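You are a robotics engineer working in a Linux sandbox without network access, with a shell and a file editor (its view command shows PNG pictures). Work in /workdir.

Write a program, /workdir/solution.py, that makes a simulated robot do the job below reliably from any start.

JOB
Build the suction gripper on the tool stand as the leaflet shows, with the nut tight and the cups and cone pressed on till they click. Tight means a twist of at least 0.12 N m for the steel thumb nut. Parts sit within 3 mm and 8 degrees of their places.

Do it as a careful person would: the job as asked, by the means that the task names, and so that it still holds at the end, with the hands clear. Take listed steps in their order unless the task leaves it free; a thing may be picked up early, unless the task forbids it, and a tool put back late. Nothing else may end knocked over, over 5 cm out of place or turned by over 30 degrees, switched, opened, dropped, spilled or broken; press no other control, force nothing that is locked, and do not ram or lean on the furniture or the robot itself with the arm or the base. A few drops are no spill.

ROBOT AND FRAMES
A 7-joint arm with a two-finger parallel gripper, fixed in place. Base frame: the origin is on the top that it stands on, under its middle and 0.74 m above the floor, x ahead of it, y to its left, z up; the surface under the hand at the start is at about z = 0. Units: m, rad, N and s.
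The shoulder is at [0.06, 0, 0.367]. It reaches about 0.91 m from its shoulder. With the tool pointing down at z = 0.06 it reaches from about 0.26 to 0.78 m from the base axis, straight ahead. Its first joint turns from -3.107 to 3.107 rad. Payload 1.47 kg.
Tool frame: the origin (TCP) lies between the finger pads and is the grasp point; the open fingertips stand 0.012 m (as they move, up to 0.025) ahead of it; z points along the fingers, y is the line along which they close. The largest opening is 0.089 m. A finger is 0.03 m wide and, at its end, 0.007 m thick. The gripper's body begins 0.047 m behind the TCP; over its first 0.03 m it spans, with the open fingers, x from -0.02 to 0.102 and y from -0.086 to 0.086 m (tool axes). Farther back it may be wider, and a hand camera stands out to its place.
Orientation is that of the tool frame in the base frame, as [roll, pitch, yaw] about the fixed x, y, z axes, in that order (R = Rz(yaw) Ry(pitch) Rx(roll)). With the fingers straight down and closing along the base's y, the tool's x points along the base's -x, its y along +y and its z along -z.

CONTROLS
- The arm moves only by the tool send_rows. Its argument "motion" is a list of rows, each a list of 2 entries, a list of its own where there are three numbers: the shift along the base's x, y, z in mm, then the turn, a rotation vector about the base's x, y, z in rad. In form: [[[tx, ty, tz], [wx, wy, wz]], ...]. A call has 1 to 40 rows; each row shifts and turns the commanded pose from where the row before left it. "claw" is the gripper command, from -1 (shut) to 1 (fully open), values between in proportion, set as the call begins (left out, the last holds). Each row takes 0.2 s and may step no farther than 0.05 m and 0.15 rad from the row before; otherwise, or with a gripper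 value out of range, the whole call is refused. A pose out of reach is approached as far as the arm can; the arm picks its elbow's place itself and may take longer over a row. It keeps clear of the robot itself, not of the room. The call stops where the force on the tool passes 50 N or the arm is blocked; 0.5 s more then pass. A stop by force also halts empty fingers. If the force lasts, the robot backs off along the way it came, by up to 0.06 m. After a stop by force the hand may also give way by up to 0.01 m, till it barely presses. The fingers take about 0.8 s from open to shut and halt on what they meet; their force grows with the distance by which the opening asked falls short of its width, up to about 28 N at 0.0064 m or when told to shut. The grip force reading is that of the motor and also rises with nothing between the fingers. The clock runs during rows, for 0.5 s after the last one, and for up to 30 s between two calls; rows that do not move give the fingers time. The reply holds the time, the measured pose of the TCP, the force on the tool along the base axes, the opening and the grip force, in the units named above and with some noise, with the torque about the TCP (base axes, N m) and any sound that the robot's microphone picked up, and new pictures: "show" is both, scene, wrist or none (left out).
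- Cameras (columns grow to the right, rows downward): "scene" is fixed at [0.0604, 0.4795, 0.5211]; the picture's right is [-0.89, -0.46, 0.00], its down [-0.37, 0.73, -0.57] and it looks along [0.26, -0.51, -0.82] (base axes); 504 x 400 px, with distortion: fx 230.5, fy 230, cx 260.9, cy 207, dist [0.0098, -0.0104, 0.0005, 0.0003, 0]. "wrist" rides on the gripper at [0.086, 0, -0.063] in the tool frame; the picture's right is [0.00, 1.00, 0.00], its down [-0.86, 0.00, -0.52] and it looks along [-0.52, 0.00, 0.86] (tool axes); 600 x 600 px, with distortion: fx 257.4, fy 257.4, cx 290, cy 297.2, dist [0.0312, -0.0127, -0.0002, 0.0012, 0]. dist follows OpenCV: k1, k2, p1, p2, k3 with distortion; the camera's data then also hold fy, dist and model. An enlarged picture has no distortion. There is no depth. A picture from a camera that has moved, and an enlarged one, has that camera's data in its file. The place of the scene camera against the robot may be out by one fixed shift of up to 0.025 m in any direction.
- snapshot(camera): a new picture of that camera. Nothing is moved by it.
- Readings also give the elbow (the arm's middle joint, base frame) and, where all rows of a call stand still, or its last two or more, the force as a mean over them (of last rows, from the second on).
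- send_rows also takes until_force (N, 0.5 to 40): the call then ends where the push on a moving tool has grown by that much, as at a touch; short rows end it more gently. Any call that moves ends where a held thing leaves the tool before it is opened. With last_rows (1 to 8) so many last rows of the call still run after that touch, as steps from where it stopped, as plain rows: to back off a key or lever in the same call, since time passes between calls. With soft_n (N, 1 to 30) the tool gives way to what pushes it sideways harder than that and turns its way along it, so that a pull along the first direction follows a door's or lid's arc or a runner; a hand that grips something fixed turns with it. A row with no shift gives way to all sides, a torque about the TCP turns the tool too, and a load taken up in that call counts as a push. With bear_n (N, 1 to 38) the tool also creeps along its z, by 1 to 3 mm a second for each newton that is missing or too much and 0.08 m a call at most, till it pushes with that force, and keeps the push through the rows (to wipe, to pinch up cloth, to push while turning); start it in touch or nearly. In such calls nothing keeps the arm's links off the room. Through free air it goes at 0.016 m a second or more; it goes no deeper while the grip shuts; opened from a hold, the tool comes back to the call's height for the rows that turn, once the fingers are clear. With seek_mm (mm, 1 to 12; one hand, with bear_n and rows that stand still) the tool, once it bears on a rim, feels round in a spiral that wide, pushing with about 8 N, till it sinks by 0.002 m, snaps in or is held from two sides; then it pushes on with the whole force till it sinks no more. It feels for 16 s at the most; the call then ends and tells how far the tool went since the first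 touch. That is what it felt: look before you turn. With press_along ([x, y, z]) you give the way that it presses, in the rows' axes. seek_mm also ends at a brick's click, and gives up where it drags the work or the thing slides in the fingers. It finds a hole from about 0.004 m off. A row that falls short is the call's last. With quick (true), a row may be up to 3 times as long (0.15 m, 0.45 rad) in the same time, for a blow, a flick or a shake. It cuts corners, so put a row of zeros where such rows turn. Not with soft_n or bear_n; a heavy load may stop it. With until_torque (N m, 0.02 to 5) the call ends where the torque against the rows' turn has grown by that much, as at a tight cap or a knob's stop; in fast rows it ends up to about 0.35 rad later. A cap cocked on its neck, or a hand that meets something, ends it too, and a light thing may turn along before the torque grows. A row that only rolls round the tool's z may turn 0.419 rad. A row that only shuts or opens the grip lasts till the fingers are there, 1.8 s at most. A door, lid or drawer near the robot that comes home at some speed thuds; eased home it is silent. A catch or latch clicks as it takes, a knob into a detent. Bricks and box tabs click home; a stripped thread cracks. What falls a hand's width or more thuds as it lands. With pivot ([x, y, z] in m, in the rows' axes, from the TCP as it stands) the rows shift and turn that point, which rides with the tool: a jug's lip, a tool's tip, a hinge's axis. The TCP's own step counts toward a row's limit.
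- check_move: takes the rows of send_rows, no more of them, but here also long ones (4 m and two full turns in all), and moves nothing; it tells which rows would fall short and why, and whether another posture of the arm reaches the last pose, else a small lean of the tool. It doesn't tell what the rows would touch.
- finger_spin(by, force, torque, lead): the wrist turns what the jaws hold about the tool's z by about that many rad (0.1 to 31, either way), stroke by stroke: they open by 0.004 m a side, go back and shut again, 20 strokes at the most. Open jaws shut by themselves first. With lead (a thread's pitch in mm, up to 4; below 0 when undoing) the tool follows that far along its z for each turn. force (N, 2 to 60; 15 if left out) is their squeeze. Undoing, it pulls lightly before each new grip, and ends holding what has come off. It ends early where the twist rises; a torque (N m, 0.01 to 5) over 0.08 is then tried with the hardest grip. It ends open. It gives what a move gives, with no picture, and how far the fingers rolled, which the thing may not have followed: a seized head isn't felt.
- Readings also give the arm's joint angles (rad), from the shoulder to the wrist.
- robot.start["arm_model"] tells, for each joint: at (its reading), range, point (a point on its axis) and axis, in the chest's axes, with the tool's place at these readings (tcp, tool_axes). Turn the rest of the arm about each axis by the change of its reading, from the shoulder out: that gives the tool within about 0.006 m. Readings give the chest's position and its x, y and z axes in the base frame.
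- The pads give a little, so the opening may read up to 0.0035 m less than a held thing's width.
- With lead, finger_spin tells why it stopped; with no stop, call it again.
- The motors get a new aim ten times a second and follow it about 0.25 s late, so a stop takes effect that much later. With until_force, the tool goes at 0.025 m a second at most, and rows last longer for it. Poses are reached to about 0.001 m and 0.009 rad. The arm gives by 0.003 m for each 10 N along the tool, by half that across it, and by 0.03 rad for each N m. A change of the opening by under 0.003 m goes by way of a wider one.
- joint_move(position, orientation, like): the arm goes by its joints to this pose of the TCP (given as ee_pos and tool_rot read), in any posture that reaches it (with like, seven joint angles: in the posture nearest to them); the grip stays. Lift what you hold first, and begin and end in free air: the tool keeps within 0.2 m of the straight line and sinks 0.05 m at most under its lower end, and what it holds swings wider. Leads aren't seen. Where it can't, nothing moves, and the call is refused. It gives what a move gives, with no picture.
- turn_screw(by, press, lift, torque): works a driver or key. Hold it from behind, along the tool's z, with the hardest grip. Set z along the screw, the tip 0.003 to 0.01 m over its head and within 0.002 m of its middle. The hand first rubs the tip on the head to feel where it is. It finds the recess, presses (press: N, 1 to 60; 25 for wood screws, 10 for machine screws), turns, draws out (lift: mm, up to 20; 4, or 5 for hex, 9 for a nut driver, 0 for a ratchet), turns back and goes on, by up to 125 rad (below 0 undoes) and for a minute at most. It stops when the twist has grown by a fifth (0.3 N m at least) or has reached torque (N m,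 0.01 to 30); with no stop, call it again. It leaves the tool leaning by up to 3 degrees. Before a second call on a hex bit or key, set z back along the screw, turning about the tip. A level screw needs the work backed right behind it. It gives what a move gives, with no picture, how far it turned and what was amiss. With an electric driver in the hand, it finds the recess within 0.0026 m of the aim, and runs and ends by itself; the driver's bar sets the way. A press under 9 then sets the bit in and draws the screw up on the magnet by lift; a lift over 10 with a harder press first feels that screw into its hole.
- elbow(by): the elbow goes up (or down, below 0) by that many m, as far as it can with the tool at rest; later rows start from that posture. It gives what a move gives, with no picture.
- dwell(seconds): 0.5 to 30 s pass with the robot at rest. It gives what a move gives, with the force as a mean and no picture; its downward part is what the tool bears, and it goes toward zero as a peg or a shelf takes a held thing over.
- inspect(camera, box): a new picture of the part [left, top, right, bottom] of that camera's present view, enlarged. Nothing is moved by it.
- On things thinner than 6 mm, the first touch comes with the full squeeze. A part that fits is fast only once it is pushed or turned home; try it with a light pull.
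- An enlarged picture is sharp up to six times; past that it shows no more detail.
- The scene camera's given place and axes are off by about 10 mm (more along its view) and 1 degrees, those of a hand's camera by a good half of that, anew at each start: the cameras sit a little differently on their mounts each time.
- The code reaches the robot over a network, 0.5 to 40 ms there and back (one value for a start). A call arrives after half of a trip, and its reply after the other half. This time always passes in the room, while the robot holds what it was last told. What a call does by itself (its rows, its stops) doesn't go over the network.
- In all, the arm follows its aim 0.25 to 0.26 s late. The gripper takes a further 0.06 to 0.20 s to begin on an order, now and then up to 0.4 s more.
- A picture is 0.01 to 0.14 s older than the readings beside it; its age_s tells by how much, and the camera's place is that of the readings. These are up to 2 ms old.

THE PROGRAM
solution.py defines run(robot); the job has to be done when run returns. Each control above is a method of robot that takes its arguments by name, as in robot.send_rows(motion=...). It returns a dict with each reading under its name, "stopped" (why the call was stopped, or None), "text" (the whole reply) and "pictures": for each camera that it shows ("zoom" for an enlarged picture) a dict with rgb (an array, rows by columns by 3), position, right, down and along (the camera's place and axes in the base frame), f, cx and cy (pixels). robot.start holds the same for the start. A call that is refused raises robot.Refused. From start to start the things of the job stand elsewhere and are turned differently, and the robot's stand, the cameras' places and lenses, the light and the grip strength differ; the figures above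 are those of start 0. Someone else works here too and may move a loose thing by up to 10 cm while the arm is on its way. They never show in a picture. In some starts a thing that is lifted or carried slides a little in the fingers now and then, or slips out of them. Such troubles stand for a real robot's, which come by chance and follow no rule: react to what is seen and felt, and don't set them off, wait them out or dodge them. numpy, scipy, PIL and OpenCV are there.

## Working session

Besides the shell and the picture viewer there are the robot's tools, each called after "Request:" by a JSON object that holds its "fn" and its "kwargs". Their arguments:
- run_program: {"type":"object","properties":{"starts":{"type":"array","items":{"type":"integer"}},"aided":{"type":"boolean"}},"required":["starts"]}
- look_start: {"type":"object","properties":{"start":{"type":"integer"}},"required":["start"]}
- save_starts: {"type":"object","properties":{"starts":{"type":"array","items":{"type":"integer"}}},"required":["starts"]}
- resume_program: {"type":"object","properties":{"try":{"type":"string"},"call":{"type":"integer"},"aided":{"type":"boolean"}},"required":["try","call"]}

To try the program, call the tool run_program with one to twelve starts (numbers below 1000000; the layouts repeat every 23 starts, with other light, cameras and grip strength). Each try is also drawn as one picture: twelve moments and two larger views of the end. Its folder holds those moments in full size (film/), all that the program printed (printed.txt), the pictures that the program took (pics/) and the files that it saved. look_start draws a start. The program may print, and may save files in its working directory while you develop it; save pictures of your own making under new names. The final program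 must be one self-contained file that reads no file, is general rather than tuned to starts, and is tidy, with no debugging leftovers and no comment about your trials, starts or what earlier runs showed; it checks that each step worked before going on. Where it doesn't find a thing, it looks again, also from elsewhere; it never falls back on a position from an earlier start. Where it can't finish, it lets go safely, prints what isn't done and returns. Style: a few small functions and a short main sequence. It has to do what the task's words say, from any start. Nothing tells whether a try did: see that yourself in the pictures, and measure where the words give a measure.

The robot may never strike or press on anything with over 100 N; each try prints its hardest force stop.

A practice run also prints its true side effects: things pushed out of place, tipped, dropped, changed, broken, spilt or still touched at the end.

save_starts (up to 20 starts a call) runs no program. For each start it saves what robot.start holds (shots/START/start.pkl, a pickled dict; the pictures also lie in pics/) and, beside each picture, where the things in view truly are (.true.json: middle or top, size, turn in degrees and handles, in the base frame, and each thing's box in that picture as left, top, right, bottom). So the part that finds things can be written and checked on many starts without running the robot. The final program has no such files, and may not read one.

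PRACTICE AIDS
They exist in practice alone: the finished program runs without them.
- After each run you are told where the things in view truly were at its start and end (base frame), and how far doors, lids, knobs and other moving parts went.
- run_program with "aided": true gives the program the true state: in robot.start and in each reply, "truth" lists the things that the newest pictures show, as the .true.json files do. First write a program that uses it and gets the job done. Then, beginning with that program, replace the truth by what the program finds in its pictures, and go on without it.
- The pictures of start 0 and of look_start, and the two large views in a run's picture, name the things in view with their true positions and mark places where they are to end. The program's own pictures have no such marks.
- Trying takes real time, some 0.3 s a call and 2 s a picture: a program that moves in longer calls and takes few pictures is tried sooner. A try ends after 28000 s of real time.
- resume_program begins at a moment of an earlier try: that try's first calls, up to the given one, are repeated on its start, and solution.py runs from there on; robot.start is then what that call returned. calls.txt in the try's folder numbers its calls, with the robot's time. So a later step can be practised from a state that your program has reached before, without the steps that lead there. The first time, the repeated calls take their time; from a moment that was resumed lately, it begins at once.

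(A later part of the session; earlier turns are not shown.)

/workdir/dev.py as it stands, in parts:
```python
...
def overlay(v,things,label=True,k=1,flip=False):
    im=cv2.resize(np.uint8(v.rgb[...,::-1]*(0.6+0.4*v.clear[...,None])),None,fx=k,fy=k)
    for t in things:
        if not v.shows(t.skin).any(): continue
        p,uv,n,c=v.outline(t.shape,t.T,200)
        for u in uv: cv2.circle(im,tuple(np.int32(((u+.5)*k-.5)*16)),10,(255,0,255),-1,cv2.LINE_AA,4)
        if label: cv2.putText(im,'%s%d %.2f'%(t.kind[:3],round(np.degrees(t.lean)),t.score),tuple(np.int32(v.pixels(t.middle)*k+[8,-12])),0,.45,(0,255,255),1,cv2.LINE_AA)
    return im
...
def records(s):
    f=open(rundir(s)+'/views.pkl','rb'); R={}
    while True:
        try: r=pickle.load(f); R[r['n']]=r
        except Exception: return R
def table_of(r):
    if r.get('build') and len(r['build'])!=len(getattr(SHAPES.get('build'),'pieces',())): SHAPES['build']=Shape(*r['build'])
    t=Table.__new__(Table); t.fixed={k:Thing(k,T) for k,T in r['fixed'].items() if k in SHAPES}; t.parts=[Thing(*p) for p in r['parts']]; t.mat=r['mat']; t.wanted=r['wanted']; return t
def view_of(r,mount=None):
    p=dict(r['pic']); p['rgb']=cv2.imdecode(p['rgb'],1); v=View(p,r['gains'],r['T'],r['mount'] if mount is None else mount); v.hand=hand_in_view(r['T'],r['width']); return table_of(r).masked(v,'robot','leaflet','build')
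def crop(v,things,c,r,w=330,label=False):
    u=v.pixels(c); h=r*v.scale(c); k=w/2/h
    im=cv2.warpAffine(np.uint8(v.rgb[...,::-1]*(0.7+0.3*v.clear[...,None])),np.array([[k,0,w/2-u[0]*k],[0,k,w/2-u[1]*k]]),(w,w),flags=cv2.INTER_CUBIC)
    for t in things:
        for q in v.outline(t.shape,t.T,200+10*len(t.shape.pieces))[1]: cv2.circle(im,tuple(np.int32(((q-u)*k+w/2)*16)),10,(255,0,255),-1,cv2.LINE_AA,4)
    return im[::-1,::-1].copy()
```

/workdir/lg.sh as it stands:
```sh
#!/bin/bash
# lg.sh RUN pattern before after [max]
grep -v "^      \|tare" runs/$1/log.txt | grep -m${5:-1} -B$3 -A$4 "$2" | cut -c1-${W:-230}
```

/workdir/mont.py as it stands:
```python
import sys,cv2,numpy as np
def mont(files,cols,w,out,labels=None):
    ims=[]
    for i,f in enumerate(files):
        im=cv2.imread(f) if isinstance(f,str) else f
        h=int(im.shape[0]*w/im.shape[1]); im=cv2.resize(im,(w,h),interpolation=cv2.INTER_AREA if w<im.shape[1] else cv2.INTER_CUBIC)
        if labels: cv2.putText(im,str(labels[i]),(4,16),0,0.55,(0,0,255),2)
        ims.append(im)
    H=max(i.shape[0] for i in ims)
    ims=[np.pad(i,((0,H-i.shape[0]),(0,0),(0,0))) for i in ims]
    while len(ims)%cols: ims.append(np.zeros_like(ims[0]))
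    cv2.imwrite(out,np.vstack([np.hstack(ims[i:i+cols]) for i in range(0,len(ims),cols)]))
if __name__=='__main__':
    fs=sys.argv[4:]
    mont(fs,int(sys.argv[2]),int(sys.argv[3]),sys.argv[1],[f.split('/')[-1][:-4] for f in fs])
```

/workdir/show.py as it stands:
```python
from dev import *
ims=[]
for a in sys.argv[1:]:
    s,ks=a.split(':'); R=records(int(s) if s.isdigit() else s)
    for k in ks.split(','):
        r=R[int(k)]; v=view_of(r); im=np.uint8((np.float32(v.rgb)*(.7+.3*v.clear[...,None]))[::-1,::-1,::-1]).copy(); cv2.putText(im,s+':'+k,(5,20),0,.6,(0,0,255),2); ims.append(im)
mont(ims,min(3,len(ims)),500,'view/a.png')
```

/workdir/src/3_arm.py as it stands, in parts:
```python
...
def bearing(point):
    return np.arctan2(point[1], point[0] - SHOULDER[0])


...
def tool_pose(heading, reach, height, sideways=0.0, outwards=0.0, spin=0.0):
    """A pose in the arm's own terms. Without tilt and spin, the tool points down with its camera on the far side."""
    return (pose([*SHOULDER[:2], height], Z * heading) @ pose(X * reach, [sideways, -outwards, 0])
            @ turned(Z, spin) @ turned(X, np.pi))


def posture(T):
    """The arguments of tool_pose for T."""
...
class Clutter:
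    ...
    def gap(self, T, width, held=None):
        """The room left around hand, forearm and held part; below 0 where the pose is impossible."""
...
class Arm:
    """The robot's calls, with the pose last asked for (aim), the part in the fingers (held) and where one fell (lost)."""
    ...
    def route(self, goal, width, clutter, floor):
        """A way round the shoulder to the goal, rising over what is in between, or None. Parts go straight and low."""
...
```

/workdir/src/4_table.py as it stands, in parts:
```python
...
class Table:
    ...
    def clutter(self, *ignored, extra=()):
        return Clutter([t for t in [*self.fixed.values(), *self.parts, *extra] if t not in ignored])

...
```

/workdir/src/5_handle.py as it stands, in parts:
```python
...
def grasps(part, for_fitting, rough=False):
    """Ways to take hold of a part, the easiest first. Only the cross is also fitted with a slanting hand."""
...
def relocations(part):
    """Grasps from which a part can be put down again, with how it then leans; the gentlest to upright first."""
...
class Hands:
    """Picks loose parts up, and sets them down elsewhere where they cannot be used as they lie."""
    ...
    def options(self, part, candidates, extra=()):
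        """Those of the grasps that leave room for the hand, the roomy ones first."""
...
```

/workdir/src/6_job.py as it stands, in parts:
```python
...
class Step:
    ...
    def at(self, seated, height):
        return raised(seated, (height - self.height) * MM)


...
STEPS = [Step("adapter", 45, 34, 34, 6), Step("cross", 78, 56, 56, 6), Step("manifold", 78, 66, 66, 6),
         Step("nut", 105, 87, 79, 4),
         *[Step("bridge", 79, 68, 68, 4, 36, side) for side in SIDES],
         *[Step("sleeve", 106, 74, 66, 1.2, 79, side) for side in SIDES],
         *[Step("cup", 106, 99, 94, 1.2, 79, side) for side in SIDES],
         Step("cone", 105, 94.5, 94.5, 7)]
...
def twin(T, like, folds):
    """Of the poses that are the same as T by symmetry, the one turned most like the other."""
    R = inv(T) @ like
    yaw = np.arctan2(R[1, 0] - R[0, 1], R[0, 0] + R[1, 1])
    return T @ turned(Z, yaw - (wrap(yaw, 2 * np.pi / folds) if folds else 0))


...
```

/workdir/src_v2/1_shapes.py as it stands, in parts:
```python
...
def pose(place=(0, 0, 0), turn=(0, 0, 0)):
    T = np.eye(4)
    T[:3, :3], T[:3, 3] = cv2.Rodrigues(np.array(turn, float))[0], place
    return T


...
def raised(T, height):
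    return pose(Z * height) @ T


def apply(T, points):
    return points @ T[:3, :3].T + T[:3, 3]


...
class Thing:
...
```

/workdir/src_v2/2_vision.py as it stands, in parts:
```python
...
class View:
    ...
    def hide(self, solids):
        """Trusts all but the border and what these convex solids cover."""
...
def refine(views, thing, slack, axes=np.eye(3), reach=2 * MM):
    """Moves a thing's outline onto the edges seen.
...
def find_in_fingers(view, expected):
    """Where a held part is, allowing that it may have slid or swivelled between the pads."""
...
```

```bash
cd /workdir; W=260 ./lg.sh 023_start5 "SETBACK the cup's seat" 14 30 1
```

```text
STEP Step(kind='cup', entry=106, release=99, height=94, push=1.2, radius=79, side=1)
   [pic 153 t=1659 real=1325 q=[-0.8, 0.2, 0.0, 2.5, 0.0, 0.2, 0.8]]
   [pic 154 t=1664 real=1328 q=[-1.0, 0.3, 0.3, 2.2, -0.2, 0.6, -0.7]]
  study [ 0.3936 -0.3185  0.0114] [cup(394.1 -318.2 11.6 y156.3 l81.0 s0.66), cup(394.1 -318.2 11.6 y157.0 l81.0 s0.66)]
     -> [cup(394.1 -318.2 11.6 y156.3 l81.0 s0.66)]
   [pic 155 t=1671 real=1334 q=[-0.9, 0.5, 0.3, 2.2, -0.7, 0.6, -1.3]]
  grip cup(394.1 -318.2 11.6 y156.3 l81.0 s0.66) cup(394.2 -318.7 11.6 y156.4 l81.0 s0.78) [-0.7426  0.4606  0.0337 -0.281  -0.0031  1.9413] [0. 0. 1.] [-0.0022  0.      0.0235] ([0.394, -0.319, 0.012], -24.0, 83)
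  put down cup(480.0 -315.0 16.2 y-42.9 l10.4 s0.00) [-0.6069  0.5226  0.0305 -1.0031  0.0943 -1.5994] 0.0004
   [pic 156 t=1704 real=1351 q=[-0.8, 0.5, 0.1, 1.9, -0.1, 0.7, 0.9]]
   [pic 157 t=1708 real=1354 q=[-1.0, 0.5, 0.5, 1.9, -0.3, 0.7, -0.6]]
  study [ 0.48   -0.315   0.0162] [cup(482.9 -313.3 14.6 y2.2 l0.0 s0.73), cup(482.9 -313.3 14.6 y-45.9 l0.0 s0.72)]
     -> [cup(482.9 -313.3 14.6 y2.2 l0.0 s0.73)]
   [pic 158 t=1712 real=1356 q=[-0.9, 0.6, 0.2, 2.0, -0.2, 0.6, 0.2]]
  grip cup(482.9 -313.3 14.6 y2.2 l0.0 s0.73) cup(483.0 -313.1 14.6 y2.2 l0.0 s0.82) [-0.6376  0.5263  0.037  -0.     -0.     -0.0218] [0. 0. 1.] [-0.      0.      0.0224] ([0.483, -0.313, 0.015], 129.0, 0)
SETBACK the cup's seat cannot be reached
  put down cup(525.0 -315.0 15.1 y6.0 l0.6 s0.00) [-0.5955  0.5627  0.0369  0.0016 -0.007   0.0001] 0.0004
STEP Step(kind='cup', entry=106, release=99, height=94, push=1.2, radius=79, side=1)
   elbow 0.057283454791147805 [-0.407, -0.424, 0.492, 2.656, 0.25, 0.878, -0.976]
   [pic 159 t=1744 real=1371 q=[-0.4, -0.4, 0.5, 2.7, 0.2, 0.9, -1.0]]
   elbow 0.05922159163706178 [-0.665, -0.4, 0.513, 2.627, 0.253, 0.885, 0.588]
   [pic 160 t=1749 real=1374 q=[-0.7, -0.4, 0.5, 2.6, 0.3, 0.9, 0.6]]
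  build build(359.6 -12.4 78.6 y44.6 l0.0 s0.00) [-0.5 0.2 -0.1 | 0.0 0.0 -0.0] 0.76
  sight cup ['[0.4 -0.1 0.8 | 3.5 -0.3 -0.1] 0.05', '[0.4 -0.1 0.8 | 3.5 -0.3 -0.1] 0.05'] False
   [pic 161 t=1752 real=1376 q=[-0.9, 0.6, 0.3, 1.8, -0.2, 0.8, 1.0]]
   elbow 0.03383221121094523 [-0.792, 0.597, 0.269, 1.785, -0.211, 0.785, -0.719]
   [pic 162 t=1758 real=1379 q=[-0.8, 0.6, 0.3, 1.8, -0.2, 0.8, -0.7]]
  study [ 0.525  -0.315   0.0151] [cup(524.4 -315.0 14.6 y1.4 l0.0 s0.71), cup(524.4 -315.0 14.6 y9.9 l0.0 s0.70)]
     -> [cup(524.4 -315.0 14.6 y1.4 l0.0 s0.71)]
   [pic 163 t=1762 real=1381 q=[-0.6, 0.6, 0.1, 1.9, -0.1, 0.6, 0.1]]
  grip cup(524.4 -315.0 14.6 y1.4 l0.0 s0.71) cup(524.1 -315.2 14.6 y1.5 l0.0 s0.83) [-0.596   0.5612  0.037  -0.     -0.     -0.0769] [0. 0. 1.] [-0.     -0.      0.0224] ([0.525, -0.315, 0.015], 133.0, 0)
SETBACK the cup's seat cannot be reached
  put down cup(480.0 -315.0 15.0 y2.8 l0.1 s0.00) [-0.6435  0.524   0.0373  0.0036 -0.003  -0.    ] 0.0004
STEP Step(kind='cup', entry=106, release=99, height=94, push=1.2, radius=79, side=1)
   [pic 164 t=1798 real=1397 q=[-0.4, -0.4, 0.2, 2.6, 0.1, 0.9, 0.7]]
   [pic 165 t=1803 real=1400 q=[-0.0, -0.4, 0.1, 2.7, 0.0, 0.9, -0.8]]
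  build build(359.2 -12.2 78.6 y44.6 l0.0 s0.00) [-0.1 -0.2 -0.0 | 0.0 0.0 0.0] 0.74
  sight cup ['[0.5 -0.2 0.7 | 3.7 -0.7 -0.2] 0.05', '[0.5 -0.2 0.7 | 3.7 -0.7 -0.2] 0.05'] False
   [pic 166 t=1807 real=1402 q=[-0.4, 0.5, -0.2, 1.9, 0.1, 0.7, -1.0]]
   [pic 167 t=1811 real=1405 q=[-0.2, 0.6, -0.5, 1.9, 0.4, 0.8, 0.6]]
  study [ 0.48  -0.315  0.015] [cup(481.3 -315.0 14.6 y-2.6 l0.0 s0.75), cup(481.3 -315.0 14.6 y-0.8 l0.0 s0.75)]
     -> [cup(481.3 -315.0 14.6 y-2.6 l0.0 s0.75)]
   [pic 168 t=1815 real=1407 q=[-0.4, 0.6, -0.3, 2.0, 0.3, 0.6, -0.3]]
  grip cup(481.3 -315.0 14.6 y-2.6 l0.0 s0.75) cup(481.6 -315.1 14.6 y-2.7 l0.0 s0.83) [-0.642   0.5261  0.037  -0.      0.      0.0722] [0. 0. 1.] [-0.     -0.      0.0224] ([0.482, -0.315, 0.015], 133.0, 0)
SETBACK the cup's seat cannot be reached
  put down cup(525.0 -315.0 15.0 y-4.2 l0.0 s0.00) [-0.5954  0.5611  0.0372 -0.0036 -0.005   0.    ] 0.0004
```

```bash
cd /workdir && W=260 ./lg.sh 023_start8 "SETBACK the cone is no" 12 40 1
```

```text
   ! send_rows 1515.5 [0.4832, -0.2121, 0.1465] [ 0.5  -0.54  3.12] heard: snap None
   [pic 144 t=1522 real=1220 q=[0.0, -0.0, -0.3, 2.3, -0.0, 0.9, -0.8]]
   [pic 145 t=1526 real=1222 q=[-0.1, -0.0, -0.4, 2.3, -0.0, 0.9, 0.8]]
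  build build(428.7 -153.0 78.6 y42.3 l0.0 s0.00) [-0.2 -0.0 -0.2 | 0.0 0.0 0.5] 0.74
  sight cup ['[0.1 -0.1 -0.8 | 0.0 -0.3 0.1] 0.82', '[0.1 -0.1 -0.8 | 0.0 -0.3 0.1] 0.82'] [-0.1 0.2 -0.6] tilt 0
STEP Step(kind='cone', entry=105, release=94.5, height=94.5, push=7, radius=0, side=0)
   [pic 146 t=1529 real=1226 q=[-0.3, 0.5, -0.5, 2.1, 0.3, 0.7, 0.7]]
   [pic 147 t=1534 real=1228 q=[-0.5, 0.4, -0.1, 2.1, 0.1, 0.7, -0.9]]
  study [ 0.4446 -0.3145  0.0132] [cone(444.1 -314.8 13.4 y-1.4 l0.0 s0.90), cone(444.1 -314.8 13.4 y-1.5 l0.0 s0.90)]
     -> [cone(444.1 -314.8 13.4 y-1.4 l0.0 s0.90)]
   [pic 148 t=1537 real=1231 q=[-0.4, 0.5, -0.3, 2.1, 0.3, 0.5, -0.1]]
  grip cone(444.1 -314.8 13.4 y-1.4 l0.0 s0.90) cone(444.3 -314.6 13.4 y-1.3 l0.0 s0.00) [-0.6864  0.4966  0.0292 -0.     -0.     -0.0353] [0. 0. 1.] [0.     0.     0.0158] ([0.401, -0.367, 0.014], -21.0, 0)
SETBACK the cone is no longer where it was
STEP Step(kind='cone', entry=105, release=94.5, height=94.5, push=7, radius=0, side=0)
   [pic 149 t=1542 real=1233 q=[-0.3, 0.5, -0.5, 2.0, 0.3, 0.7, 0.6]]
   [pic 150 t=1546 real=1236 q=[-0.5, 0.4, -0.1, 2.1, 0.1, 0.7, -0.9]]
  study [ 0.4441 -0.3148  0.0134] []
     -> []
   [pic 151 t=1549 real=1238 q=[-0.4, 0.2, -0.2, 1.9, 0.0, 1.1, -0.0]]
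  turned up cone(391.7 -378.2 13.2 y2.7 l0.0 s0.90)
     -> []
   [pic 152 t=1552 real=1240 q=[-0.3, 0.3, -0.2, 1.7, -0.3, 1.2, 0.4]]
  turned up cone(391.2 -377.3 13.1 y-1.7 l0.0 s0.92)
     -> []
   [pic 153 t=1554 real=1242 q=[-0.3, 0.3, -0.2, 1.7, -0.3, 1.2, 0.4]]
  turned up cone(391.1 -377.6 13.1 y-1.4 l0.0 s0.92)
     -> []
   [pic 154 t=1555 real=1243 q=[-0.3, 0.3, -0.2, 1.7, -0.3, 1.2, 0.4]]
  turned up cone(391.1 -377.6 13.1 y-2.6 l0.0 s0.91)
     -> []
   [pic 155 t=1557 real=1245 q=[-0.3, 0.3, -0.2, 1.7, -0.3, 1.2, 0.4]]
  turned up cone(391.1 -377.6 13.1 y-4.8 l0.0 s0.91)
     -> []
   [pic 156 t=1559 real=1247 q=[-0.3, 0.3, -0.2, 1.7, -0.3, 1.2, 0.4]]
  turned up cone(391.1 -377.6 13.1 y-2.4 l0.0 s0.91)
     -> []
   [pic 157 t=1560 real=1248 q=[-0.3, 0.3, -0.2, 1.7, -0.3, 1.2, 0.4]]
  turned up cone(391.1 -377.6 13.1 y-3.2 l0.0 s0.91)
SETBACK no cone was found
STEP Step(kind='cone', entry=105, release=94.5, height=94.5, push=7, radius=0, side=0)
     -> []
   [pic 158 t=1564 real=1251 q=[-0.3, 0.3, -0.2, 1.7, -0.3, 1.2, 0.4]]
  turned up cone(390.9 -378.0 13.1 y-1.4 l0.0 s0.93)
     -> []
   [pic 159 t=1566 real=1253 q=[-0.3, 0.3, -0.2, 1.7, -0.3, 1.2, 0.4]]
  turned up cone(391.2 -377.5 13.1 y-1.0 l0.0 s0.92)
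     -> []
   [pic 160 t=1568 real=1254 q=[-0.3, 0.3, -0.2, 1.7, -0.3, 1.2, 0.4]]
  turned up cone(391.0 -377.5 13.1 y-0.9 l0.0 s0.93)
     -> []
   [pic 161 t=1569 real=1256 q=[-0.3, 0.3, -0.2, 1.7, -0.3, 1.2, 0.4]]
  turned up cone(391.1 -377.5 13.1 y1.9 l0.0 s0.93)
     -> []
```

```bash
cd /workdir && cat dev.py; cat t19.py; python3 show.py 023_start8:151,152
```

```text
import glob,pickle,time,sys,json
for f in sorted(glob.glob('/workdir/src/[1-9]*.py')): exec(compile(open(f).read(),f,'exec'))
from mont import mont
np.set_printoptions(precision=4,suppress=True,linewidth=180)
def overlay(v,things,label=True,k=1,flip=False):
    im=cv2.resize(np.uint8(v.rgb[...,::-1]*(0.6+0.4*v.clear[...,None])),None,fx=k,fy=k)
    for t in things:
        if not v.shows(t.skin).any(): continue
        p,uv,n,c=v.outline(t.shape,t.T,200)
        for u in uv: cv2.circle(im,tuple(np.int32(((u+.5)*k-.5)*16)),10,(255,0,255),-1,cv2.LINE_AA,4)
        if label: cv2.putText(im,'%s%d %.2f'%(t.kind[:3],round(np.degrees(t.lean)),t.score),tuple(np.int32(v.pixels(t.middle)*k+[8,-12])),0,.45,(0,255,255),1,cv2.LINE_AA)
    return im
def note(*a): print(*a)
def keep(*a): pass
def truth(*a): pass
def off(t,e,axes):
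    return t and '[%.1f %.1f %.1f | %.1f %.1f %.1f] %.2f' % (*((t.middle - e.middle) @ axes / MM), *np.degrees(turn_between(e.T, t.T) @ axes), t.score)
np.set_printoptions(legacy='1.25')
Thing.__repr__ = lambda t: '%s(%.1f %.1f %.1f y%.1f l%.1f s%.2f)' % (t.kind, *(t.middle * 1000), np.degrees(np.arctan2(t.T[1, 0], t.T[0, 0])), np.degrees(t.lean), t.score)
def rundir(s): return sorted(glob.glob(f'/workdir/runs/*_start{s}'))[-1] if isinstance(s,int) else glob.glob(f'/workdir/runs/{s}*')[0]
def records(s):
    f=open(rundir(s)+'/views.pkl','rb'); R={}
    while True:
        try: r=pickle.load(f); R[r['n']]=r
        except Exception: return R
def table_of(r):
    if r.get('build') and len(r['build'])!=len(getattr(SHAPES.get('build'),'pieces',())): SHAPES['build']=Shape(*r['build'])
    t=Table.__new__(Table); t.fixed={k:Thing(k,T) for k,T in r['fixed'].items() if k in SHAPES}; t.parts=[Thing(*p) for p in r['parts']]; t.mat=r['mat']; t.wanted=r['wanted']; return t
def view_of(r,mount=None):
    p=dict(r['pic']); p['rgb']=cv2.imdecode(p['rgb'],1); v=View(p,r['gains'],r['T'],r['mount'] if mount is None else mount); v.hand=hand_in_view(r['T'],r['width']); return table_of(r).masked(v,'robot','leaflet','build')
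def crop(v,things,c,r,w=330,label=False):
    u=v.pixels(c); h=r*v.scale(c); k=w/2/h
    im=cv2.warpAffine(np.uint8(v.rgb[...,::-1]*(0.7+0.3*v.clear[...,None])),np.array([[k,0,w/2-u[0]*k],[0,k,w/2-u[1]*k]]),(w,w),flags=cv2.INTER_CUBIC)
    for t in things:
        for q in v.outline(t.shape,t.T,200+10*len(t.shape.pieces))[1]: cv2.circle(im,tuple(np.int32(((q-u)*k+w/2)*16)),10,(255,0,255),-1,cv2.LINE_AA,4)
    return im[::-1,::-1].copy()
from dev import *
def top(tb,extra=(),spots=()):
    im=np.full((700,700,3),255,np.uint8); P=lambda p:np.int32(np.c_[350-(np.atleast_2d(p)[:,1]-c[1])*560,350-(np.atleast_2d(p)[:,0]-c[0])*560])
    g=grid(SHOULDER,1.1,.01); g=g[tb.inset(g)>0]; c=g.mean(0)
    for u in P(g): cv2.circle(im,tuple(u),4,(200,230,200),-1)
    for t in [*tb.fixed.values(),*tb.parts,*extra]:
        for u in P(t.skin): cv2.circle(im,tuple(u),1,(0,0,255) if t in extra else (60,60,60),-1)
    for r in (.3,.67): cv2.circle(im,tuple(P(SHOULDER)[0]),int(r*560),(255,0,0))
    for i,s in enumerate(spots): cv2.putText(im,str(i),tuple(P(s)[0]+[-5,5]),0,.5,(255,0,255),2)
    return im
if __name__=='__main__':
    R=records('021_start6'); cv2.imwrite('view/a.png',np.hstack([top(table_of(R[k])) for k in (22,43)]))
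```

View /workdir/view/a.png

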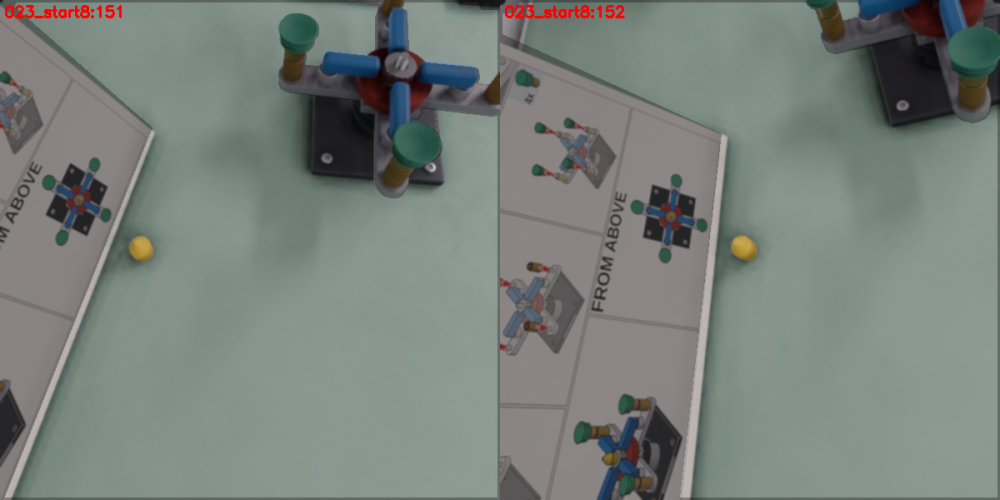

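```bash
cd /workdir && cat > t20.py <<'E'
from dev import *
R=records('023_start8'); r=R[152]; tb=table_of(r); v=view_of(r); v.hide(v.hand)
L=tb.fixed['leaflet']; print(L, refine([v],L,(20,20,2,0,0,10),reach=.01))
c=Thing('cone',pose([.391,-.378,0])); print(apply(inv(L.T),c.middle))
tb.parts=[c]; h=Hands(None,tb)
for ff in (1,0):
    o=list(itertools.islice(h.options(c,grasps(c,True) if ff else relocations(c)),3)); print([(posture(g.T),g.cost) for g in o])
cv2.imwrite('view/a.png',overlay(v,[L,tb.fixed['leaflet zone']]))
# start 5
R=records('023_start5'); r=R[158]; tb=table_of(r)
cup=min(tb.parts,key=lambda p:norm(p.middle-[.483,-.313,0])); tb.parts.remove(cup)
g=[g for g in grasps(cup,True)][0]
a=Arm.__new__(Arm); a.held=Thing('cup',inv(g.T)@cup.T); a.aim=raised(g.T,.06); a.reply={'joint angles':[-0.9, 0.6, 0.2, 2.0, -0.2, 0.6, 0.2]}
step=[s for s in STEPS if s.kind=='cup' and s.side==1][0]; seat=tb.fixed['build'].T@step.T; print(seat[:3,3])
cl=tb.clutter()
for spin in (0,.8,-.8,1.6,-1.6):
    T=twin(seat,tool_pose(bearing(seat[:3,3]),0,0,spin=spin)@a.held.T,0)@inv(a.held.T); G=step.at(T,120)
    print(posture(G),cl.gap(G,.025,a.held), a.route(G,.025,cl,.045) is not None, [round(cl.gap(raised(G,h),.025,a.held),4) for h in np.arange(0,.5,.05)])
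E
python3 t20.py
```

```text
leaflet(384.7 -526.2 155.8 y-143.6 l0.0 s0.00) leaflet(394.5 -526.9 155.8 y-143.4 l0.0 s0.37)
[-0.0245 -0.1156 -0.0109]
[]
[(array([-0.8257,  0.5029,  0.0342,  0.    ,  0.    ,  1.5239]), 0.9624585349415824), (array([-0.8327,  0.5044,  0.0324, -0.2558, -0.0557,  1.3563]), 1.6977118948682377), (array([-0.8322,  0.5027,  0.0324, -0.2616, -0.0106,  1.5304]), 1.7293583959836112)]
[0.3041 0.0438 0.094 ]
[ 0.1775  0.248   0.157  -0.      0.     -0.    ] 0.0023204024213674262 False [0.0023, 0.0229, 0.03, -1.0, -1.0, -1.0, 0.03, 0.03, 0.03, 0.03]
[0.1775 0.248  0.157  0.     0.     0.8   ] 0.0023204024214297236 False [0.0023, 0.0229, 0.03, -1.0, -1.0, -1.0, 0.03, 0.03, 0.03, 0.03]
[ 0.1775  0.248   0.157  -0.      0.     -0.8   ] 0.002320402421426948 False [0.0023, 0.0229, 0.03, -1.0, -1.0, -1.0, 0.03, 0.03, 0.03, 0.03]
[ 0.1775  0.248   0.157   0.     -0.      1.6   ] 0.0023204024215759123 False [0.0023, 0.0229, 0.03, -1.0, -1.0, -1.0, 0.03, 0.03, 0.03, 0.03]
[ 0.1775  0.248   0.157  -0.     -0.     -1.6   ] 0.0023204024215720265 False [0.0023, 0.0229, 0.03, -1.0, -1.0, -1.0, 0.03, 0.03, 0.03, 0.03]
```

View /workdir/view/a.png

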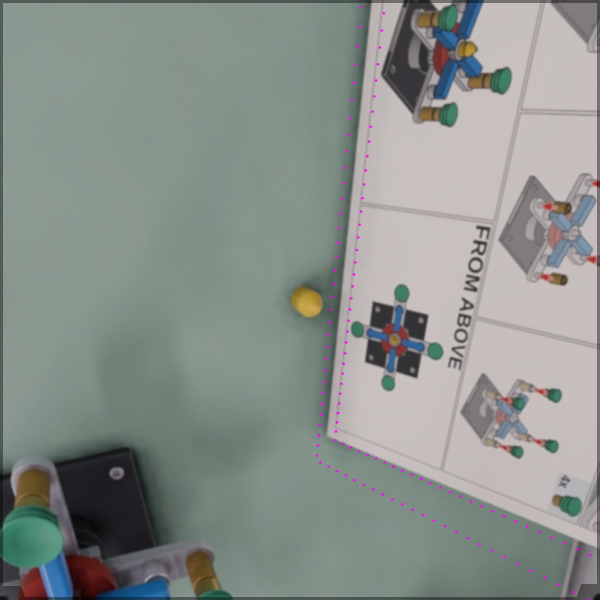

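```bash
cd /workdir && W=250 ./lg.sh 023_start5 "SETBACK the fingers" 5 10 1; echo; W=250 ./lg.sh 023_start22 "SETBACK the fingers" 3 10 1; echo;  W=250 ./lg.sh 023_start0 "SETBACK the fingers" 3 10 1; echo; W=250 ./lg.sh 023_start16 "SETBACK" 4 3 1
```

```text
   [pic 58 t=534 real=557 q=[-0.5, 0.2, 0.1, 2.5, -0.0, 0.5, -0.8]]
  study [ 0.4055 -0.1952  0.0064] [manifold(405.6 -195.0 6.5 y35.3 l0.0 s0.92), manifold(405.6 -195.0 6.5 y35.3 l0.0 s0.92), manifold(405.5 -195.0 6.5 y35.2 l180.0 s0.92)]
     -> [manifold(405.6 -195.0 6.5 y35.3 l0.0 s0.92)]
   [pic 59 t=539 real=560 q=[-0.5, 0.3, -0.0, 2.5, 0.0, 0.3, -0.1]]
  grip manifold(405.6 -195.0 6.5 y35.3 l0.0 s0.92) manifold(405.6 -194.7 6.5 y35.3 l0.0 s0.91) [-0.5137  0.3968  0.0248  0.     -0.      0.0818] [0. 0. 1.] [-0.      0.      0.0183] ([0.406, -0.195, 0.007], 125.0, 0)
SETBACK the fingers missed the manifold
STEP Step(kind='manifold', entry=78, release=66, height=66, push=6, radius=0, side=0)
   [pic 60 t=554 real=568 q=[-0.5, 0.2, 0.0, 2.5, -0.0, 0.5, -0.8]]
   [pic 61 t=558 real=570 q=[-0.3, 0.2, -0.2, 2.4, 0.1, 0.5, 0.8]]
  study [ 0.4056 -0.1947  0.0065] []
     -> []
   [pic 62 t=562 real=572 q=[-0.2, -0.2, -0.2, 2.2, -0.0, 1.1, 0.0]]
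  turned up manifold(474.6 -256.3 6.7 y38.4 l0.0 s0.91)
   [pic 63 t=566 real=576 q=[-0.4, 0.4, -0.2, 2.1, 0.1, 0.6, 0.8]]
   [pic 64 t=571 real=578 q=[-0.6, 0.4, 0.1, 2.1, -0.1, 0.6, -0.8]]
  study [ 0.4746 -0.2563  0.0067] [manifold(474.6 -256.0 6.5 y38.5 l0.0 s0.86), manifold(474.6 -256.0 6.5 y38.5 l0.0 s0.86), manifold(474.5 -256.0 6.5 y38.8 l180.0 s0.84)]

     -> [cup(162.1 -305.6 14.6 y6.9 l0.0 s0.77)]
   [pic 28 t=214 real=336 q=[-1.0, 0.1, -0.3, 2.8, 0.1, 0.3, -0.4]]
  grip cup(162.1 -305.6 14.6 y6.9 l0.0 s0.77) cup(161.8 -305.7 14.6 y6.9 l0.0 s0.82) [-1.2484  0.3223  0.037  -0.      0.      0.3216] [0. 0. 1.] [-0.      0.      0.0224] ([0.285, -0.402, 0.025], 115.0, 0)
SETBACK the fingers missed the cup
CLEAR [cup(161.8 -305.7 14.6 y6.9 l0.0 s0.77), cup(285.2 -402.1 24.6 y2.4 l0.0 s0.66)]
   [pic 29 t=235 real=349 q=[-1.0, -0.1, -0.2, 2.7, -0.0, 0.5, -0.8]]
   [pic 30 t=240 real=351 q=[-1.1, -0.1, -0.2, 2.7, -0.0, 0.5, 0.9]]
  study [ 0.1618 -0.3057  0.0146] []
     -> []
   [pic 31 t=244 real=355 q=[-0.9, -0.5, -0.3, 2.5, -0.1, 1.1, 0.2]]
   [pic 32 t=255 real=368 q=[-0.5, -0.3, -0.3, 2.5, -0.1, 0.9, -1.0]]
   [pic 33 t=270 real=385 q=[-1.2, -0.3, -0.4, 2.5, -0.1, 0.9, 1.2]]
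  turned up bridge(405.5 -275.9 13.9 y101.2 l180.0 s0.72)
  turned up cup(98.6 -371.7 15.4 y-35.4 l123.6 s0.82)

     -> [nut(489.5 419.3 7.0 y3.6 l0.0 s0.68)]
   [pic 50 t=402 real=476 q=[0.6, 0.8, 0.2, 1.7, -0.2, 0.7, 0.2]]
  grip nut(489.5 419.3 7.0 y3.6 l0.0 s0.68) nut(489.3 419.7 7.0 y3.6 l0.0 s0.76) [ 0.7734  0.6002  0.0301 -0.     -0.     -0.012 ] [0. 0. 1.] [ 0.     -0.      0.0231] ([0.489, 0.42, 0.007], 135.0, 0)
SETBACK the fingers missed the nut
STEP Step(kind='nut', entry=105, release=87, height=79, push=4, radius=0, side=0)
   [pic 51 t=417 real=483 q=[0.7, 0.7, 0.1, 1.6, -0.1, 0.9, 0.9]]
   [pic 52 t=421 real=485 q=[0.5, 0.8, 0.4, 1.6, -0.4, 0.9, -0.7]]
  study [0.4893 0.4197 0.007 ] [nut(445.1 448.6 7.0 y-3.5 l0.0 s0.73), nut(445.1 448.6 7.0 y7.1 l0.0 s0.73)]
     -> [nut(445.1 448.6 7.0 y-3.5 l0.0 s0.73)]
   [pic 53 t=425 real=488 q=[0.7, 0.8, 0.2, 1.7, -0.2, 0.7, 0.2]]
  grip nut(445.1 448.6 7.0 y-3.5 l0.0 s0.73) nut(445.6 448.8 7.0 y-3.5 l0.0 s0.76) [ 0.8614  0.5912  0.0301 -0.     -0.     -0.0505] [0. 0. 1.] [ 0.     -0.      0.0231] ([0.445, 0.449, 0.007], 132.0, 0)
   [pic 54 t=436 real=494 q=[0.4, 0.1, 0.3, 2.5, -0.0, 0.5, 0.0]]
    held nut(361.2 243.5 127.5 y-11.2 l0.4 s0.00) firm [0.1 -0.0 0.1 | 0.0 0.0 -0.0] 0.83 slid [-0.1 -0.0 0.3 | -0.0 0.2 -0.0] 0.84  true [-0.5 0.3 0.5] tilt 1
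    base build(362.3 244.3 70.0 y0.2 l0.0 s0.00) [0.2 -0.3 0.1 | 0.0 0.0 0.0] 0.81

  study [0.0329 0.304  0.0128] [sleeve(33.1 304.1 13.2 y-11.0 l0.0 s0.86), sleeve(33.1 304.1 13.2 y-17.3 l0.0 s0.85), cone(32.8 304.0 13.4 y0.1 l0.0 s0.55)]
     -> [sleeve(33.1 304.1 13.2 y-11.0 l0.0 s0.86)]
   [pic 107 t=1103 real=949 q=[1.1, 0.1, 0.5, 2.8, -0.1, 0.3, 0.0]]
  grip sleeve(33.1 304.1 13.2 y-11.0 l0.0 s0.86) sleeve(33.2 304.4 13.2 y-11.1 l0.0 s0.94) [ 1.659   0.3053  0.0372  0.     -0.      0.0682] [0. 0. 1.] [ 0.    -0.     0.024] ([0.033, 0.304, 0.013], -47.0, 0)
SETBACK the sleeve's seat cannot be reached
  put down sleeve(480.0 -285.0 13.6 y-144.1 l0.0 s0.00) [-0.5962  0.5077  0.0372  0.0036  0.003   0.    ] 0.0004
STEP Step(kind='sleeve', entry=106, release=74, height=66, push=1.2, radius=79, side=1)
   [pic 108 t=1148 real=975 q=[0.1, -0.4, -0.0, 2.6, -0.0, 0.9, -0.8]]
```

```bash
cd /workdir && grep -n "STEP Step(kind='cone'" runs/023_start13/log.txt; awk "/STEP Step\(kind='cone'/{f=1} f" runs/023_start13/log.txt | cut -c1-220 | head -120
```

```text
648:STEP Step(kind='cone', entry=105, release=94.5, height=94.5, push=7, radius=0, side=0)
708:STEP Step(kind='cone', entry=105, release=94.5, height=94.5, push=7, radius=0, side=0)
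STEP Step(kind='cone', entry=105, release=94.5, height=94.5, push=7, radius=0, side=0)
   [pic 155 t=1727 real=1344 q=[-0.0, 0.9, -0.2, 1.2, 0.2, 1.0, -1.0]]
   [pic 156 t=1731 real=1346 q=[0.1, 1.0, -0.5, 1.3, 0.5, 1.1, 0.6]]
  study [ 0.7026 -0.1161  0.0133] [cone(703.1 -116.5 13.4 y4.2 l0.0 s0.93), cone(703.1 -116.5 13.4 y4.0 l0.0 s0.93)]
     -> [cone(703.1 -116.5 13.4 y4.2 l0.0 s0.93)]
   [pic 157 t=1735 real=1349 q=[0.1, 1.0, -0.4, 1.3, 0.4, 0.9, -0.3]]
  grip cone(703.1 -116.5 13.4 y4.2 l0.0 s0.93) cone(703.0 -116.5 13.4 y4.1 l0.0 s0.96) [-0.1791  0.6535  0.0292  0.     -0.      0.0777] [0. 0. 1.] [0.     0.     0.0158] ([0.703, -0.117, 0.014], -171.0, 0)
   [pic 158 t=1750 real=1359 q=[0.4, -0.2, -0.5, 2.8, -0.2, 0.5, 0.1]]
    held cone(359.3 -13.2 132.8 y7.4 l0.4 s0.00) firm [-0.4 -0.5 -0.0 | 0.1 -0.0 -0.0] 0.63 slid [-4.3 -0.2 3.6 | 0.3 6.1 -0.5] 0.77 SLID true [-0.3 -0.2 -0.2] tilt 0
    base build(359.3 -12.2 78.6 y43.3 l0.0 s0.00) [0.2 0.3 -0.0 | -0.0 0.0 0.0] 0.78
   [pic 159 t=1752 real=1362 q=[0.5, -0.1, -0.6, 2.7, -0.1, 0.6, 0.1]]
    held cone(360.4 -13.6 124.8 y8.0 l0.2 s0.00) firm [-0.1 0.1 0.0 | 0.0 -0.0 -0.3] 0.80 slid [-1.2 0.0 1.1 | 0.0 1.8 -0.4] 0.80  true [4.3 0.2 -3.7] tilt 6
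    base build(359.3 -12.2 78.6 y43.3 l0.0 s0.00) [-0.0 0.3 -0.1 | -0.0 0.0 -0.1] 0.82
    tare [-0.05 -0.12  0.07]
      106.9 [ 0.3 -0.2] [-0.  0.  0.]
      105.8 [0.4 0.1] [-0.1 -0.1  0.1]
      104.6 [ 0.  -0.4] [ 0.1  0.1 -0.3]
      103.2 [ 0.  -0.7] [0.2 0.4 0. ]
      102.4 [-0.2 -0.5] [-0.3  0.1 -0.1]
      100.8 [ 0.3 -0.5] [-0.   0.4  0.2]
      100.5 [ 1.  -0.5] [-0.8  0.2  4.8]
      100.2 [ 1.5 -0.5] [-0.9 -0.2  7.1]
      100.2 [ 1.8 -0.5] [-0.2  0.   6.9]
      99.8 [2.3 0.3] [-0.  -0.   8.9]
      99.8 [2.4 0.3] [0.3 0.4 8.2]
      99.8 [2.5 0.3] [0.7 0.1 8.4]
      99.9 [2.2 0.5] [ 0.8 -0.1  4.5]
      99.5 [ 2.7 -0. ] [0.5 1.1 8.5]
      99.4 [ 2.9 -0.4] [0.4 0.8 8.5]
    tare [-0.05 -0.08 -0.1 ]
      press 95.7 [-0.   0.1  0. ]
      press 94.5 [-0.1  0.   0. ]
      press 93.4 [ 0.1  0.2 -0. ]
      press 92.3 [ 0.   0.2 -0.1]
      press 92.4 [0.4 0.  0.1]
      press 91.3 [ 0.2 -0.1  0.1]
      press 90.3 [ 0.1  0.3 -0.2]
      press 88.9 [ 0.1  0.3 -0. ]
      press 87.6 [-0.  -0.4 -0. ]
      press 86.7 [0.1 0.4 0.5]
      press 85.7 [ 0.2 -0.   0. ]
      press 85.1 [0.1 0.2 0.3]
      press 83.9 [ 0.2  0.2 -0.2]
      press 83.0 [-0.4  0.1  0.1]
    tare [-0.09  0.13 -0.32]
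      press 95.0 [ 0.1 -0.2  0.2]
      press 94.2 [ 0.4 -0.2  0.4]
      press 93.2 [ 0.1 -0.   0.5]
      press 92.2 [-0.2 -0.3  0.4]
      press 91.2 [-0.1 -0.   0.2]
      press 89.4 [-0.1 -0.1  0.3]
      press 89.4 [-0.1 -0.5  0.1]
      press 88.6 [ 0.2 -0.2  0.2]
      press 87.1 [0.1 0.2 0.4]
      press 85.9 [ 0.  -0.5  0.6]
      press 84.8 [-0.1 -0.2  0.2]
      press 83.8 [ 0.2 -0.   0.5]
      press 83.8 [-0.1  0.   0.6]
      press 82.3 [ 0.  -0.4  0. ]
SETBACK the cone did not click
STEP Step(kind='cone', entry=105, release=94.5, height=94.5, push=7, radius=0, side=0)
   [pic 160 t=1833 real=1416 q=[0.2, -0.4, -0.3, 2.7, -0.2, 0.9, 0.9]]
   [pic 161 t=1838 real=1418 q=[0.6, -0.4, -0.5, 2.7, -0.3, 0.9, -0.6]]
  build build(359.3 -12.2 78.6 y43.3 l0.0 s0.00) [-0.2 -0.1 0.0 | 0.0 0.0 0.1] 0.75
  sight cone ['[0.3 -0.2 3.5 | 1.8 4.6 0.0] 0.00', '[0.3 -0.2 3.5 | 1.8 4.6 0.0] 0.00'] False
   elbow 0.05894777530375203 [0.297, -0.482, -0.422, 2.623, -0.288, 1.009, -0.459]
   elbow 0.05265778445492898 [-0.278, -0.531, -0.319, 2.534, -0.326, 1.255, -0.136]
   elbow 0.04730177150292298 [-0.848, -0.539, -0.264, 2.431, -0.387, 1.499, 0.19]
   [pic 162 t=1851 real=1425 q=[-0.8, -0.5, -0.3, 2.4, -0.4, 1.5, 0.2]]
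   [pic 163 t=1854 real=1427 q=[-0.7, -0.1, -0.3, 2.1, -0.3, 1.4, -0.1]]
   [pic 164 t=1858 real=1429 q=[-0.4, 0.2, 0.0, 1.8, 0.0, 1.6, -0.8]]
   [pic 165 t=1860 real=1431 q=[-0.4, 0.2, -0.0, 1.8, -0.0, 1.0, -0.8]]
   [pic 166 t=1863 real=1433 q=[-0.3, -0.1, 0.1, 2.0, 0.0, 1.3, -0.8]]
   [pic 167 t=1865 real=1434 q=[-0.2, 0.6, 0.1, 1.2, -0.1, 1.1, -0.7]]
   [pic 168 t=1868 real=1436 q=[-0.0, 0.1, 0.3, 1.8, -0.0, 1.3, -0.7]]
   [pic 169 t=1870 real=1438 q=[-0.1, 0.7, 0.2, 0.8, -0.1, 1.6, -0.7]]
   [pic 170 t=1875 real=1440 q=[0.3, -0.2, 0.6, 2.1, 0.1, 1.5, -0.8]]
   [pic 171 t=1877 real=1442 q=[0.2, -0.0, 0.5, 1.9, 0.0, 1.3, -0.8]]
   elbow 0.07013418946128072 [0.752, -0.393, 0.6, 2.194, 0.225, 1.281, -0.949]
   [pic 172 t=1881 real=1444 q=[0.8, -0.4, 0.6, 2.2, 0.2, 1.3, -0.9]]
   [pic 173 t=1884 real=1446 q=[1.0, 0.1, 0.8, 1.9, 0.2, 1.5, -1.2]]
survey 12 [wall(-178.0 -184.9 500.0 y-133.9 l0.0 s0.00), stand(359.2 -12.2 22.5 y45.0 l0.0 s0.00), build(359.1 -12.3 78.6 y43.4 l0.0 s0.00), board(134.7 131.9 8.3 y134.9 l0.0 s0.76), rest(273.7 242.1 8.3 y135.0 l0.0 s0.7
    {'cross': '', 'adapter': '', 'manifold': '', 'bridge': '', 'cup': '', 'sleeve': '', 'cone': '0.94', 'nut': ''}
   [pic 174 t=1900 real=1460 q=[-0.0, 0.0, -0.1, 2.6, 0.0, 0.5, -0.9]]
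   [pic 175 t=1905 real=1462 q=[0.1, 0.6, -0.3, 1.9, 0.2, 1.2, 0.7]]
  study [ 0.4133 -0.0535  0.0133] [cone(413.2 -54.0 13.4 y-0.1 l0.0 s0.93), cone(413.2 -54.0 13.4 y-0.2 l0.0 s0.93)]
     -> [cone(413.2 -54.0 13.4 y-0.1 l0.0 s0.93)]
   [pic 176 t=1919 real=1474 q=[-0.6, 1.2, 0.4, 1.2, -0.1, 1.8, -2.8]]
  grip cone(413.2 -54.0 13.4 y-0.1 l0.0 s0.93) cone(413.0 -53.9 13.4 y-0.2 l0.0 s0.97) [-0.167   0.3719  0.0298  0.3678 -0.9805  2.7827] [ 0.749  -0.4348  0.5   ] [-0.0064  0.      0.0217] ([0.413, -0.054, 0.014], 17.0, 
  put down cone(570.0 -285.0 13.8 y-179.1 l0.0 s0.00) [-0.5097  0.5689  0.0307  0.0056  1.047   0.0027] 0.0004
   [pic 177 t=1954 real=1497 q=[-0.1, 0.7, -0.5, 1.7, 0.4, 0.9, -1.1]]
   elbow 0.05953994333616715 [-0.171, 0.691, -0.436, 1.684, 0.37, 0.846, 0.641]
   [pic 178 t=1959 real=1499 q=[-0.2, 0.7, -0.4, 1.7, 0.4, 0.8, 0.6]]
  study [ 0.57   -0.285   0.0138] [cone(568.9 -284.9 13.4 y-2.8 l0.0 s0.93), cone(568.9 -284.9 13.4 y177.0 l0.0 s0.93)]
     -> [cone(568.9 -284.9 13.4 y-2.8 l0.0 s0.93)]
   [pic 179 t=1963 real=1502 q=[-0.3, 0.7, -0.2, 1.7, 0.3, 0.7, -0.1]]
  grip cone(568.9 -284.9 13.4 y-2.8 l0.0 s0.93) cone(569.5 -284.8 13.4 y-3.0 l0.0 s0.96) [-0.5103  0.5832  0.0292  0.      0.     -0.0625] [0. 0. 1.] [ 0.     -0.      0.0158] ([0.569, -0.285, 0.014], -161.0, 0)
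   [pic 180 t=1976 real=1510 q=[0.1, -0.2, -0.1, 2.8, -0.0, 0.5, 0.0]]
    held cone(359.8 -13.2 133.5 y28.0 l0.2 s0.00) firm [-0.6 -0.0 0.2 | 0.0 -0.1 -0.0] 0.82 slid [-1.0 -0.0 0.6 | 0.0 -1.1 0.1] 0.84  true [0.2 -0.2 -0.5] tilt 0
    base build(359.1 -12.3 78.6 y43.4 l0.0 s0.00) [-0.4 -0.1 -0.0 | -0.0 -0.0 -1.7] 0.36
   [pic 181 t=1979 real=1513 q=[0.1, -0.2, -0.1, 2.9, -0.0, 0.4, 0.0]]
    held cone(358.6 -12.4 126.3 y28.0 l0.2 s0.00) firm [-0.1 -0.0 0.1 | -0.0 -0.1 0.0] 0.83 slid [-0.7 0.0 0.7 | -0.0 0.1 0.1] 0.84  true [0.4 -0.4 0.3] tilt 0
    base build(359.1 -12.3 78.6 y43.4 l0.0 s0.00) [-0.5 0.0 -0.1 | -0.0 -0.0 -1.7] 0.34
    tare [ 0.07 -0.02  0.02]
      107.6 [-0.   0.1] [ 0. -0. -0.]
      105.8 [-0.  0.] [0.1 0.3 0.2]
      104.1 [-0.8 -0.3] [ 0.   0.1 -0.2]
      103.3 [-0.8 -0.2] [-0.2  0.2  0.1]
      102.2 [-0.6 -0.1] [0.4 0.  0.1]
      101.1 [-0.5 -0.1] [0.5 0.5 0.1]
      99.5 [-0.6 -0.2] [0.1 0.1 0.1]
      97.0 [-0.1 -0.7] [0.4 2.  0.1]
      95.2 [-0.  -0.7] [-0.2  1.   1.7]
   ! send_rows 1995.5 [0.3595, -0.0126, 0.1235] [0.24 2.23 2.91] heard: snap None
      94.2 [-0.1 -0.2] [0.2 2.2 2.9]
   [pic 182 t=2002 real=1539 q=[0.3, -0.4, -0.2, 2.7, -0.1, 0.9, -0.7]]
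   [pic 183 t=2006 real=1541 q=[-0.1, -0.4, -0.0, 2.7, -0.0, 0.9, 0.8]]
  build build(359.1 -12.3 78.6 y43.4 l0.0 s0.00) [-0.4 0.0 0.1 | 0.0 0.0 1.6] 0.31
  sight cone ['[0.2 -0.0 0.4 | -0.2 0.5 -0.0] 0.91', '[0.2 -0.0 0.4 | -0.2 0.5 -0.0] 0.91'] [0.4 0.3 0.1] tilt 0
DONE 17
```

```bash
cd /workdir && cat t2.py; cat > t21.py <<'E'
from dev import *
R=records('023_start13'); ims=[]
for n in (158,159,180):
    r=R[n]; tb=table_of(r); v=view_of(r); v.hide([])
    e=Thing(r['held'][0],r['T']@(R[158] if n<170 else r)['held'][1]); s=find_in_fingers(v,e)
    ims+=[crop(v,[],e.middle,.03),crop(v,[e],e.middle,.03),crop(v,[s],e.middle,.03)]
cv2.imwrite('view/a.png',np.vstack([np.hstack(ims[k:k+3]) for k in (0,3,6)]))
E
python3 t21.py
```

```text
from dev import *
import dev
rng=np.random.default_rng(0); res={}; gain={}
cases=pickle.load(open('held.pkl','rb'))
for r in cases[int(sys.argv[1])::2]:
        kind=r['held'][0]
        if len(sys.argv)>2 and kind not in sys.argv[2:]: continue
        v=view_of(r); v.hide(v.hand[:10:5] if kind=='cup' else []); e=Thing(kind,r['T']@r['held'][1]); ax=r['T'][:3,:3]
        def nt(*a):
            gain.setdefault(kind,[]).append(float(a[5][-4:])-float(a[3][-4:]))
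            if 'SLID' in a: print(r['tag'],*a)
        dev.note=nt
        t=find_in_fingers(v,e); dev.note=lambda *a:0
        for _ in range(2):
            d=rng.uniform(-1,1,3)*[5,5,.2]*rng.choice([.3,1])
            e2=Thing(kind,pose(t.middle+ax@[d[0],0,d[1]]*MM,ax[:,1]*d[2])@pose(-t.middle)@t.T); u=find_in_fingers(v,e2)
            res.setdefault(kind,[]).append([*((u.T-t.T)[:3,3]@ax/MM),np.degrees(turn_between(t.T,u.T)@ax[:,1]),t.score,u.score])
for k,a in res.items():
    a=np.array(a); print(k,len(a),'rms',np.sqrt((a[:,:4]**2).mean(0)).round(2),'max',abs(a[:,:4]).max(0).round(1),'score',a[:,4].mean().round(2),a[:,4].min().round(2),'bad',(abs(a[:,0])>1).sum(),'gain',np.mean(gain[k]).round(3),np.max(gain[k]).round(2))
    held cone(359.3 -13.2 132.8 y7.4 l0.4 s0.00) firm [-0.4 -0.5 -0.0 | 0.1 -0.0 -0.0] 0.63 slid [-4.3 -0.2 3.6 | 0.3 6.1 -0.5] 0.77 SLID true None
    held cone(365.1 -14.0 127.9 y7.5 l6.0 s0.00) firm [-0.7 0.0 0.2 | -0.0 -0.1 0.1] 0.78 slid [-0.1 0.1 -0.3 | -0.0 -2.5 -0.0] 0.79  true None
    held cone(359.8 -13.2 133.5 y28.0 l0.2 s0.00) firm [-0.6 -0.0 0.2 | 0.0 -0.1 -0.0] 0.82 slid [-1.0 -0.0 0.6 | 0.0 -1.1 0.1] 0.84  true None
```

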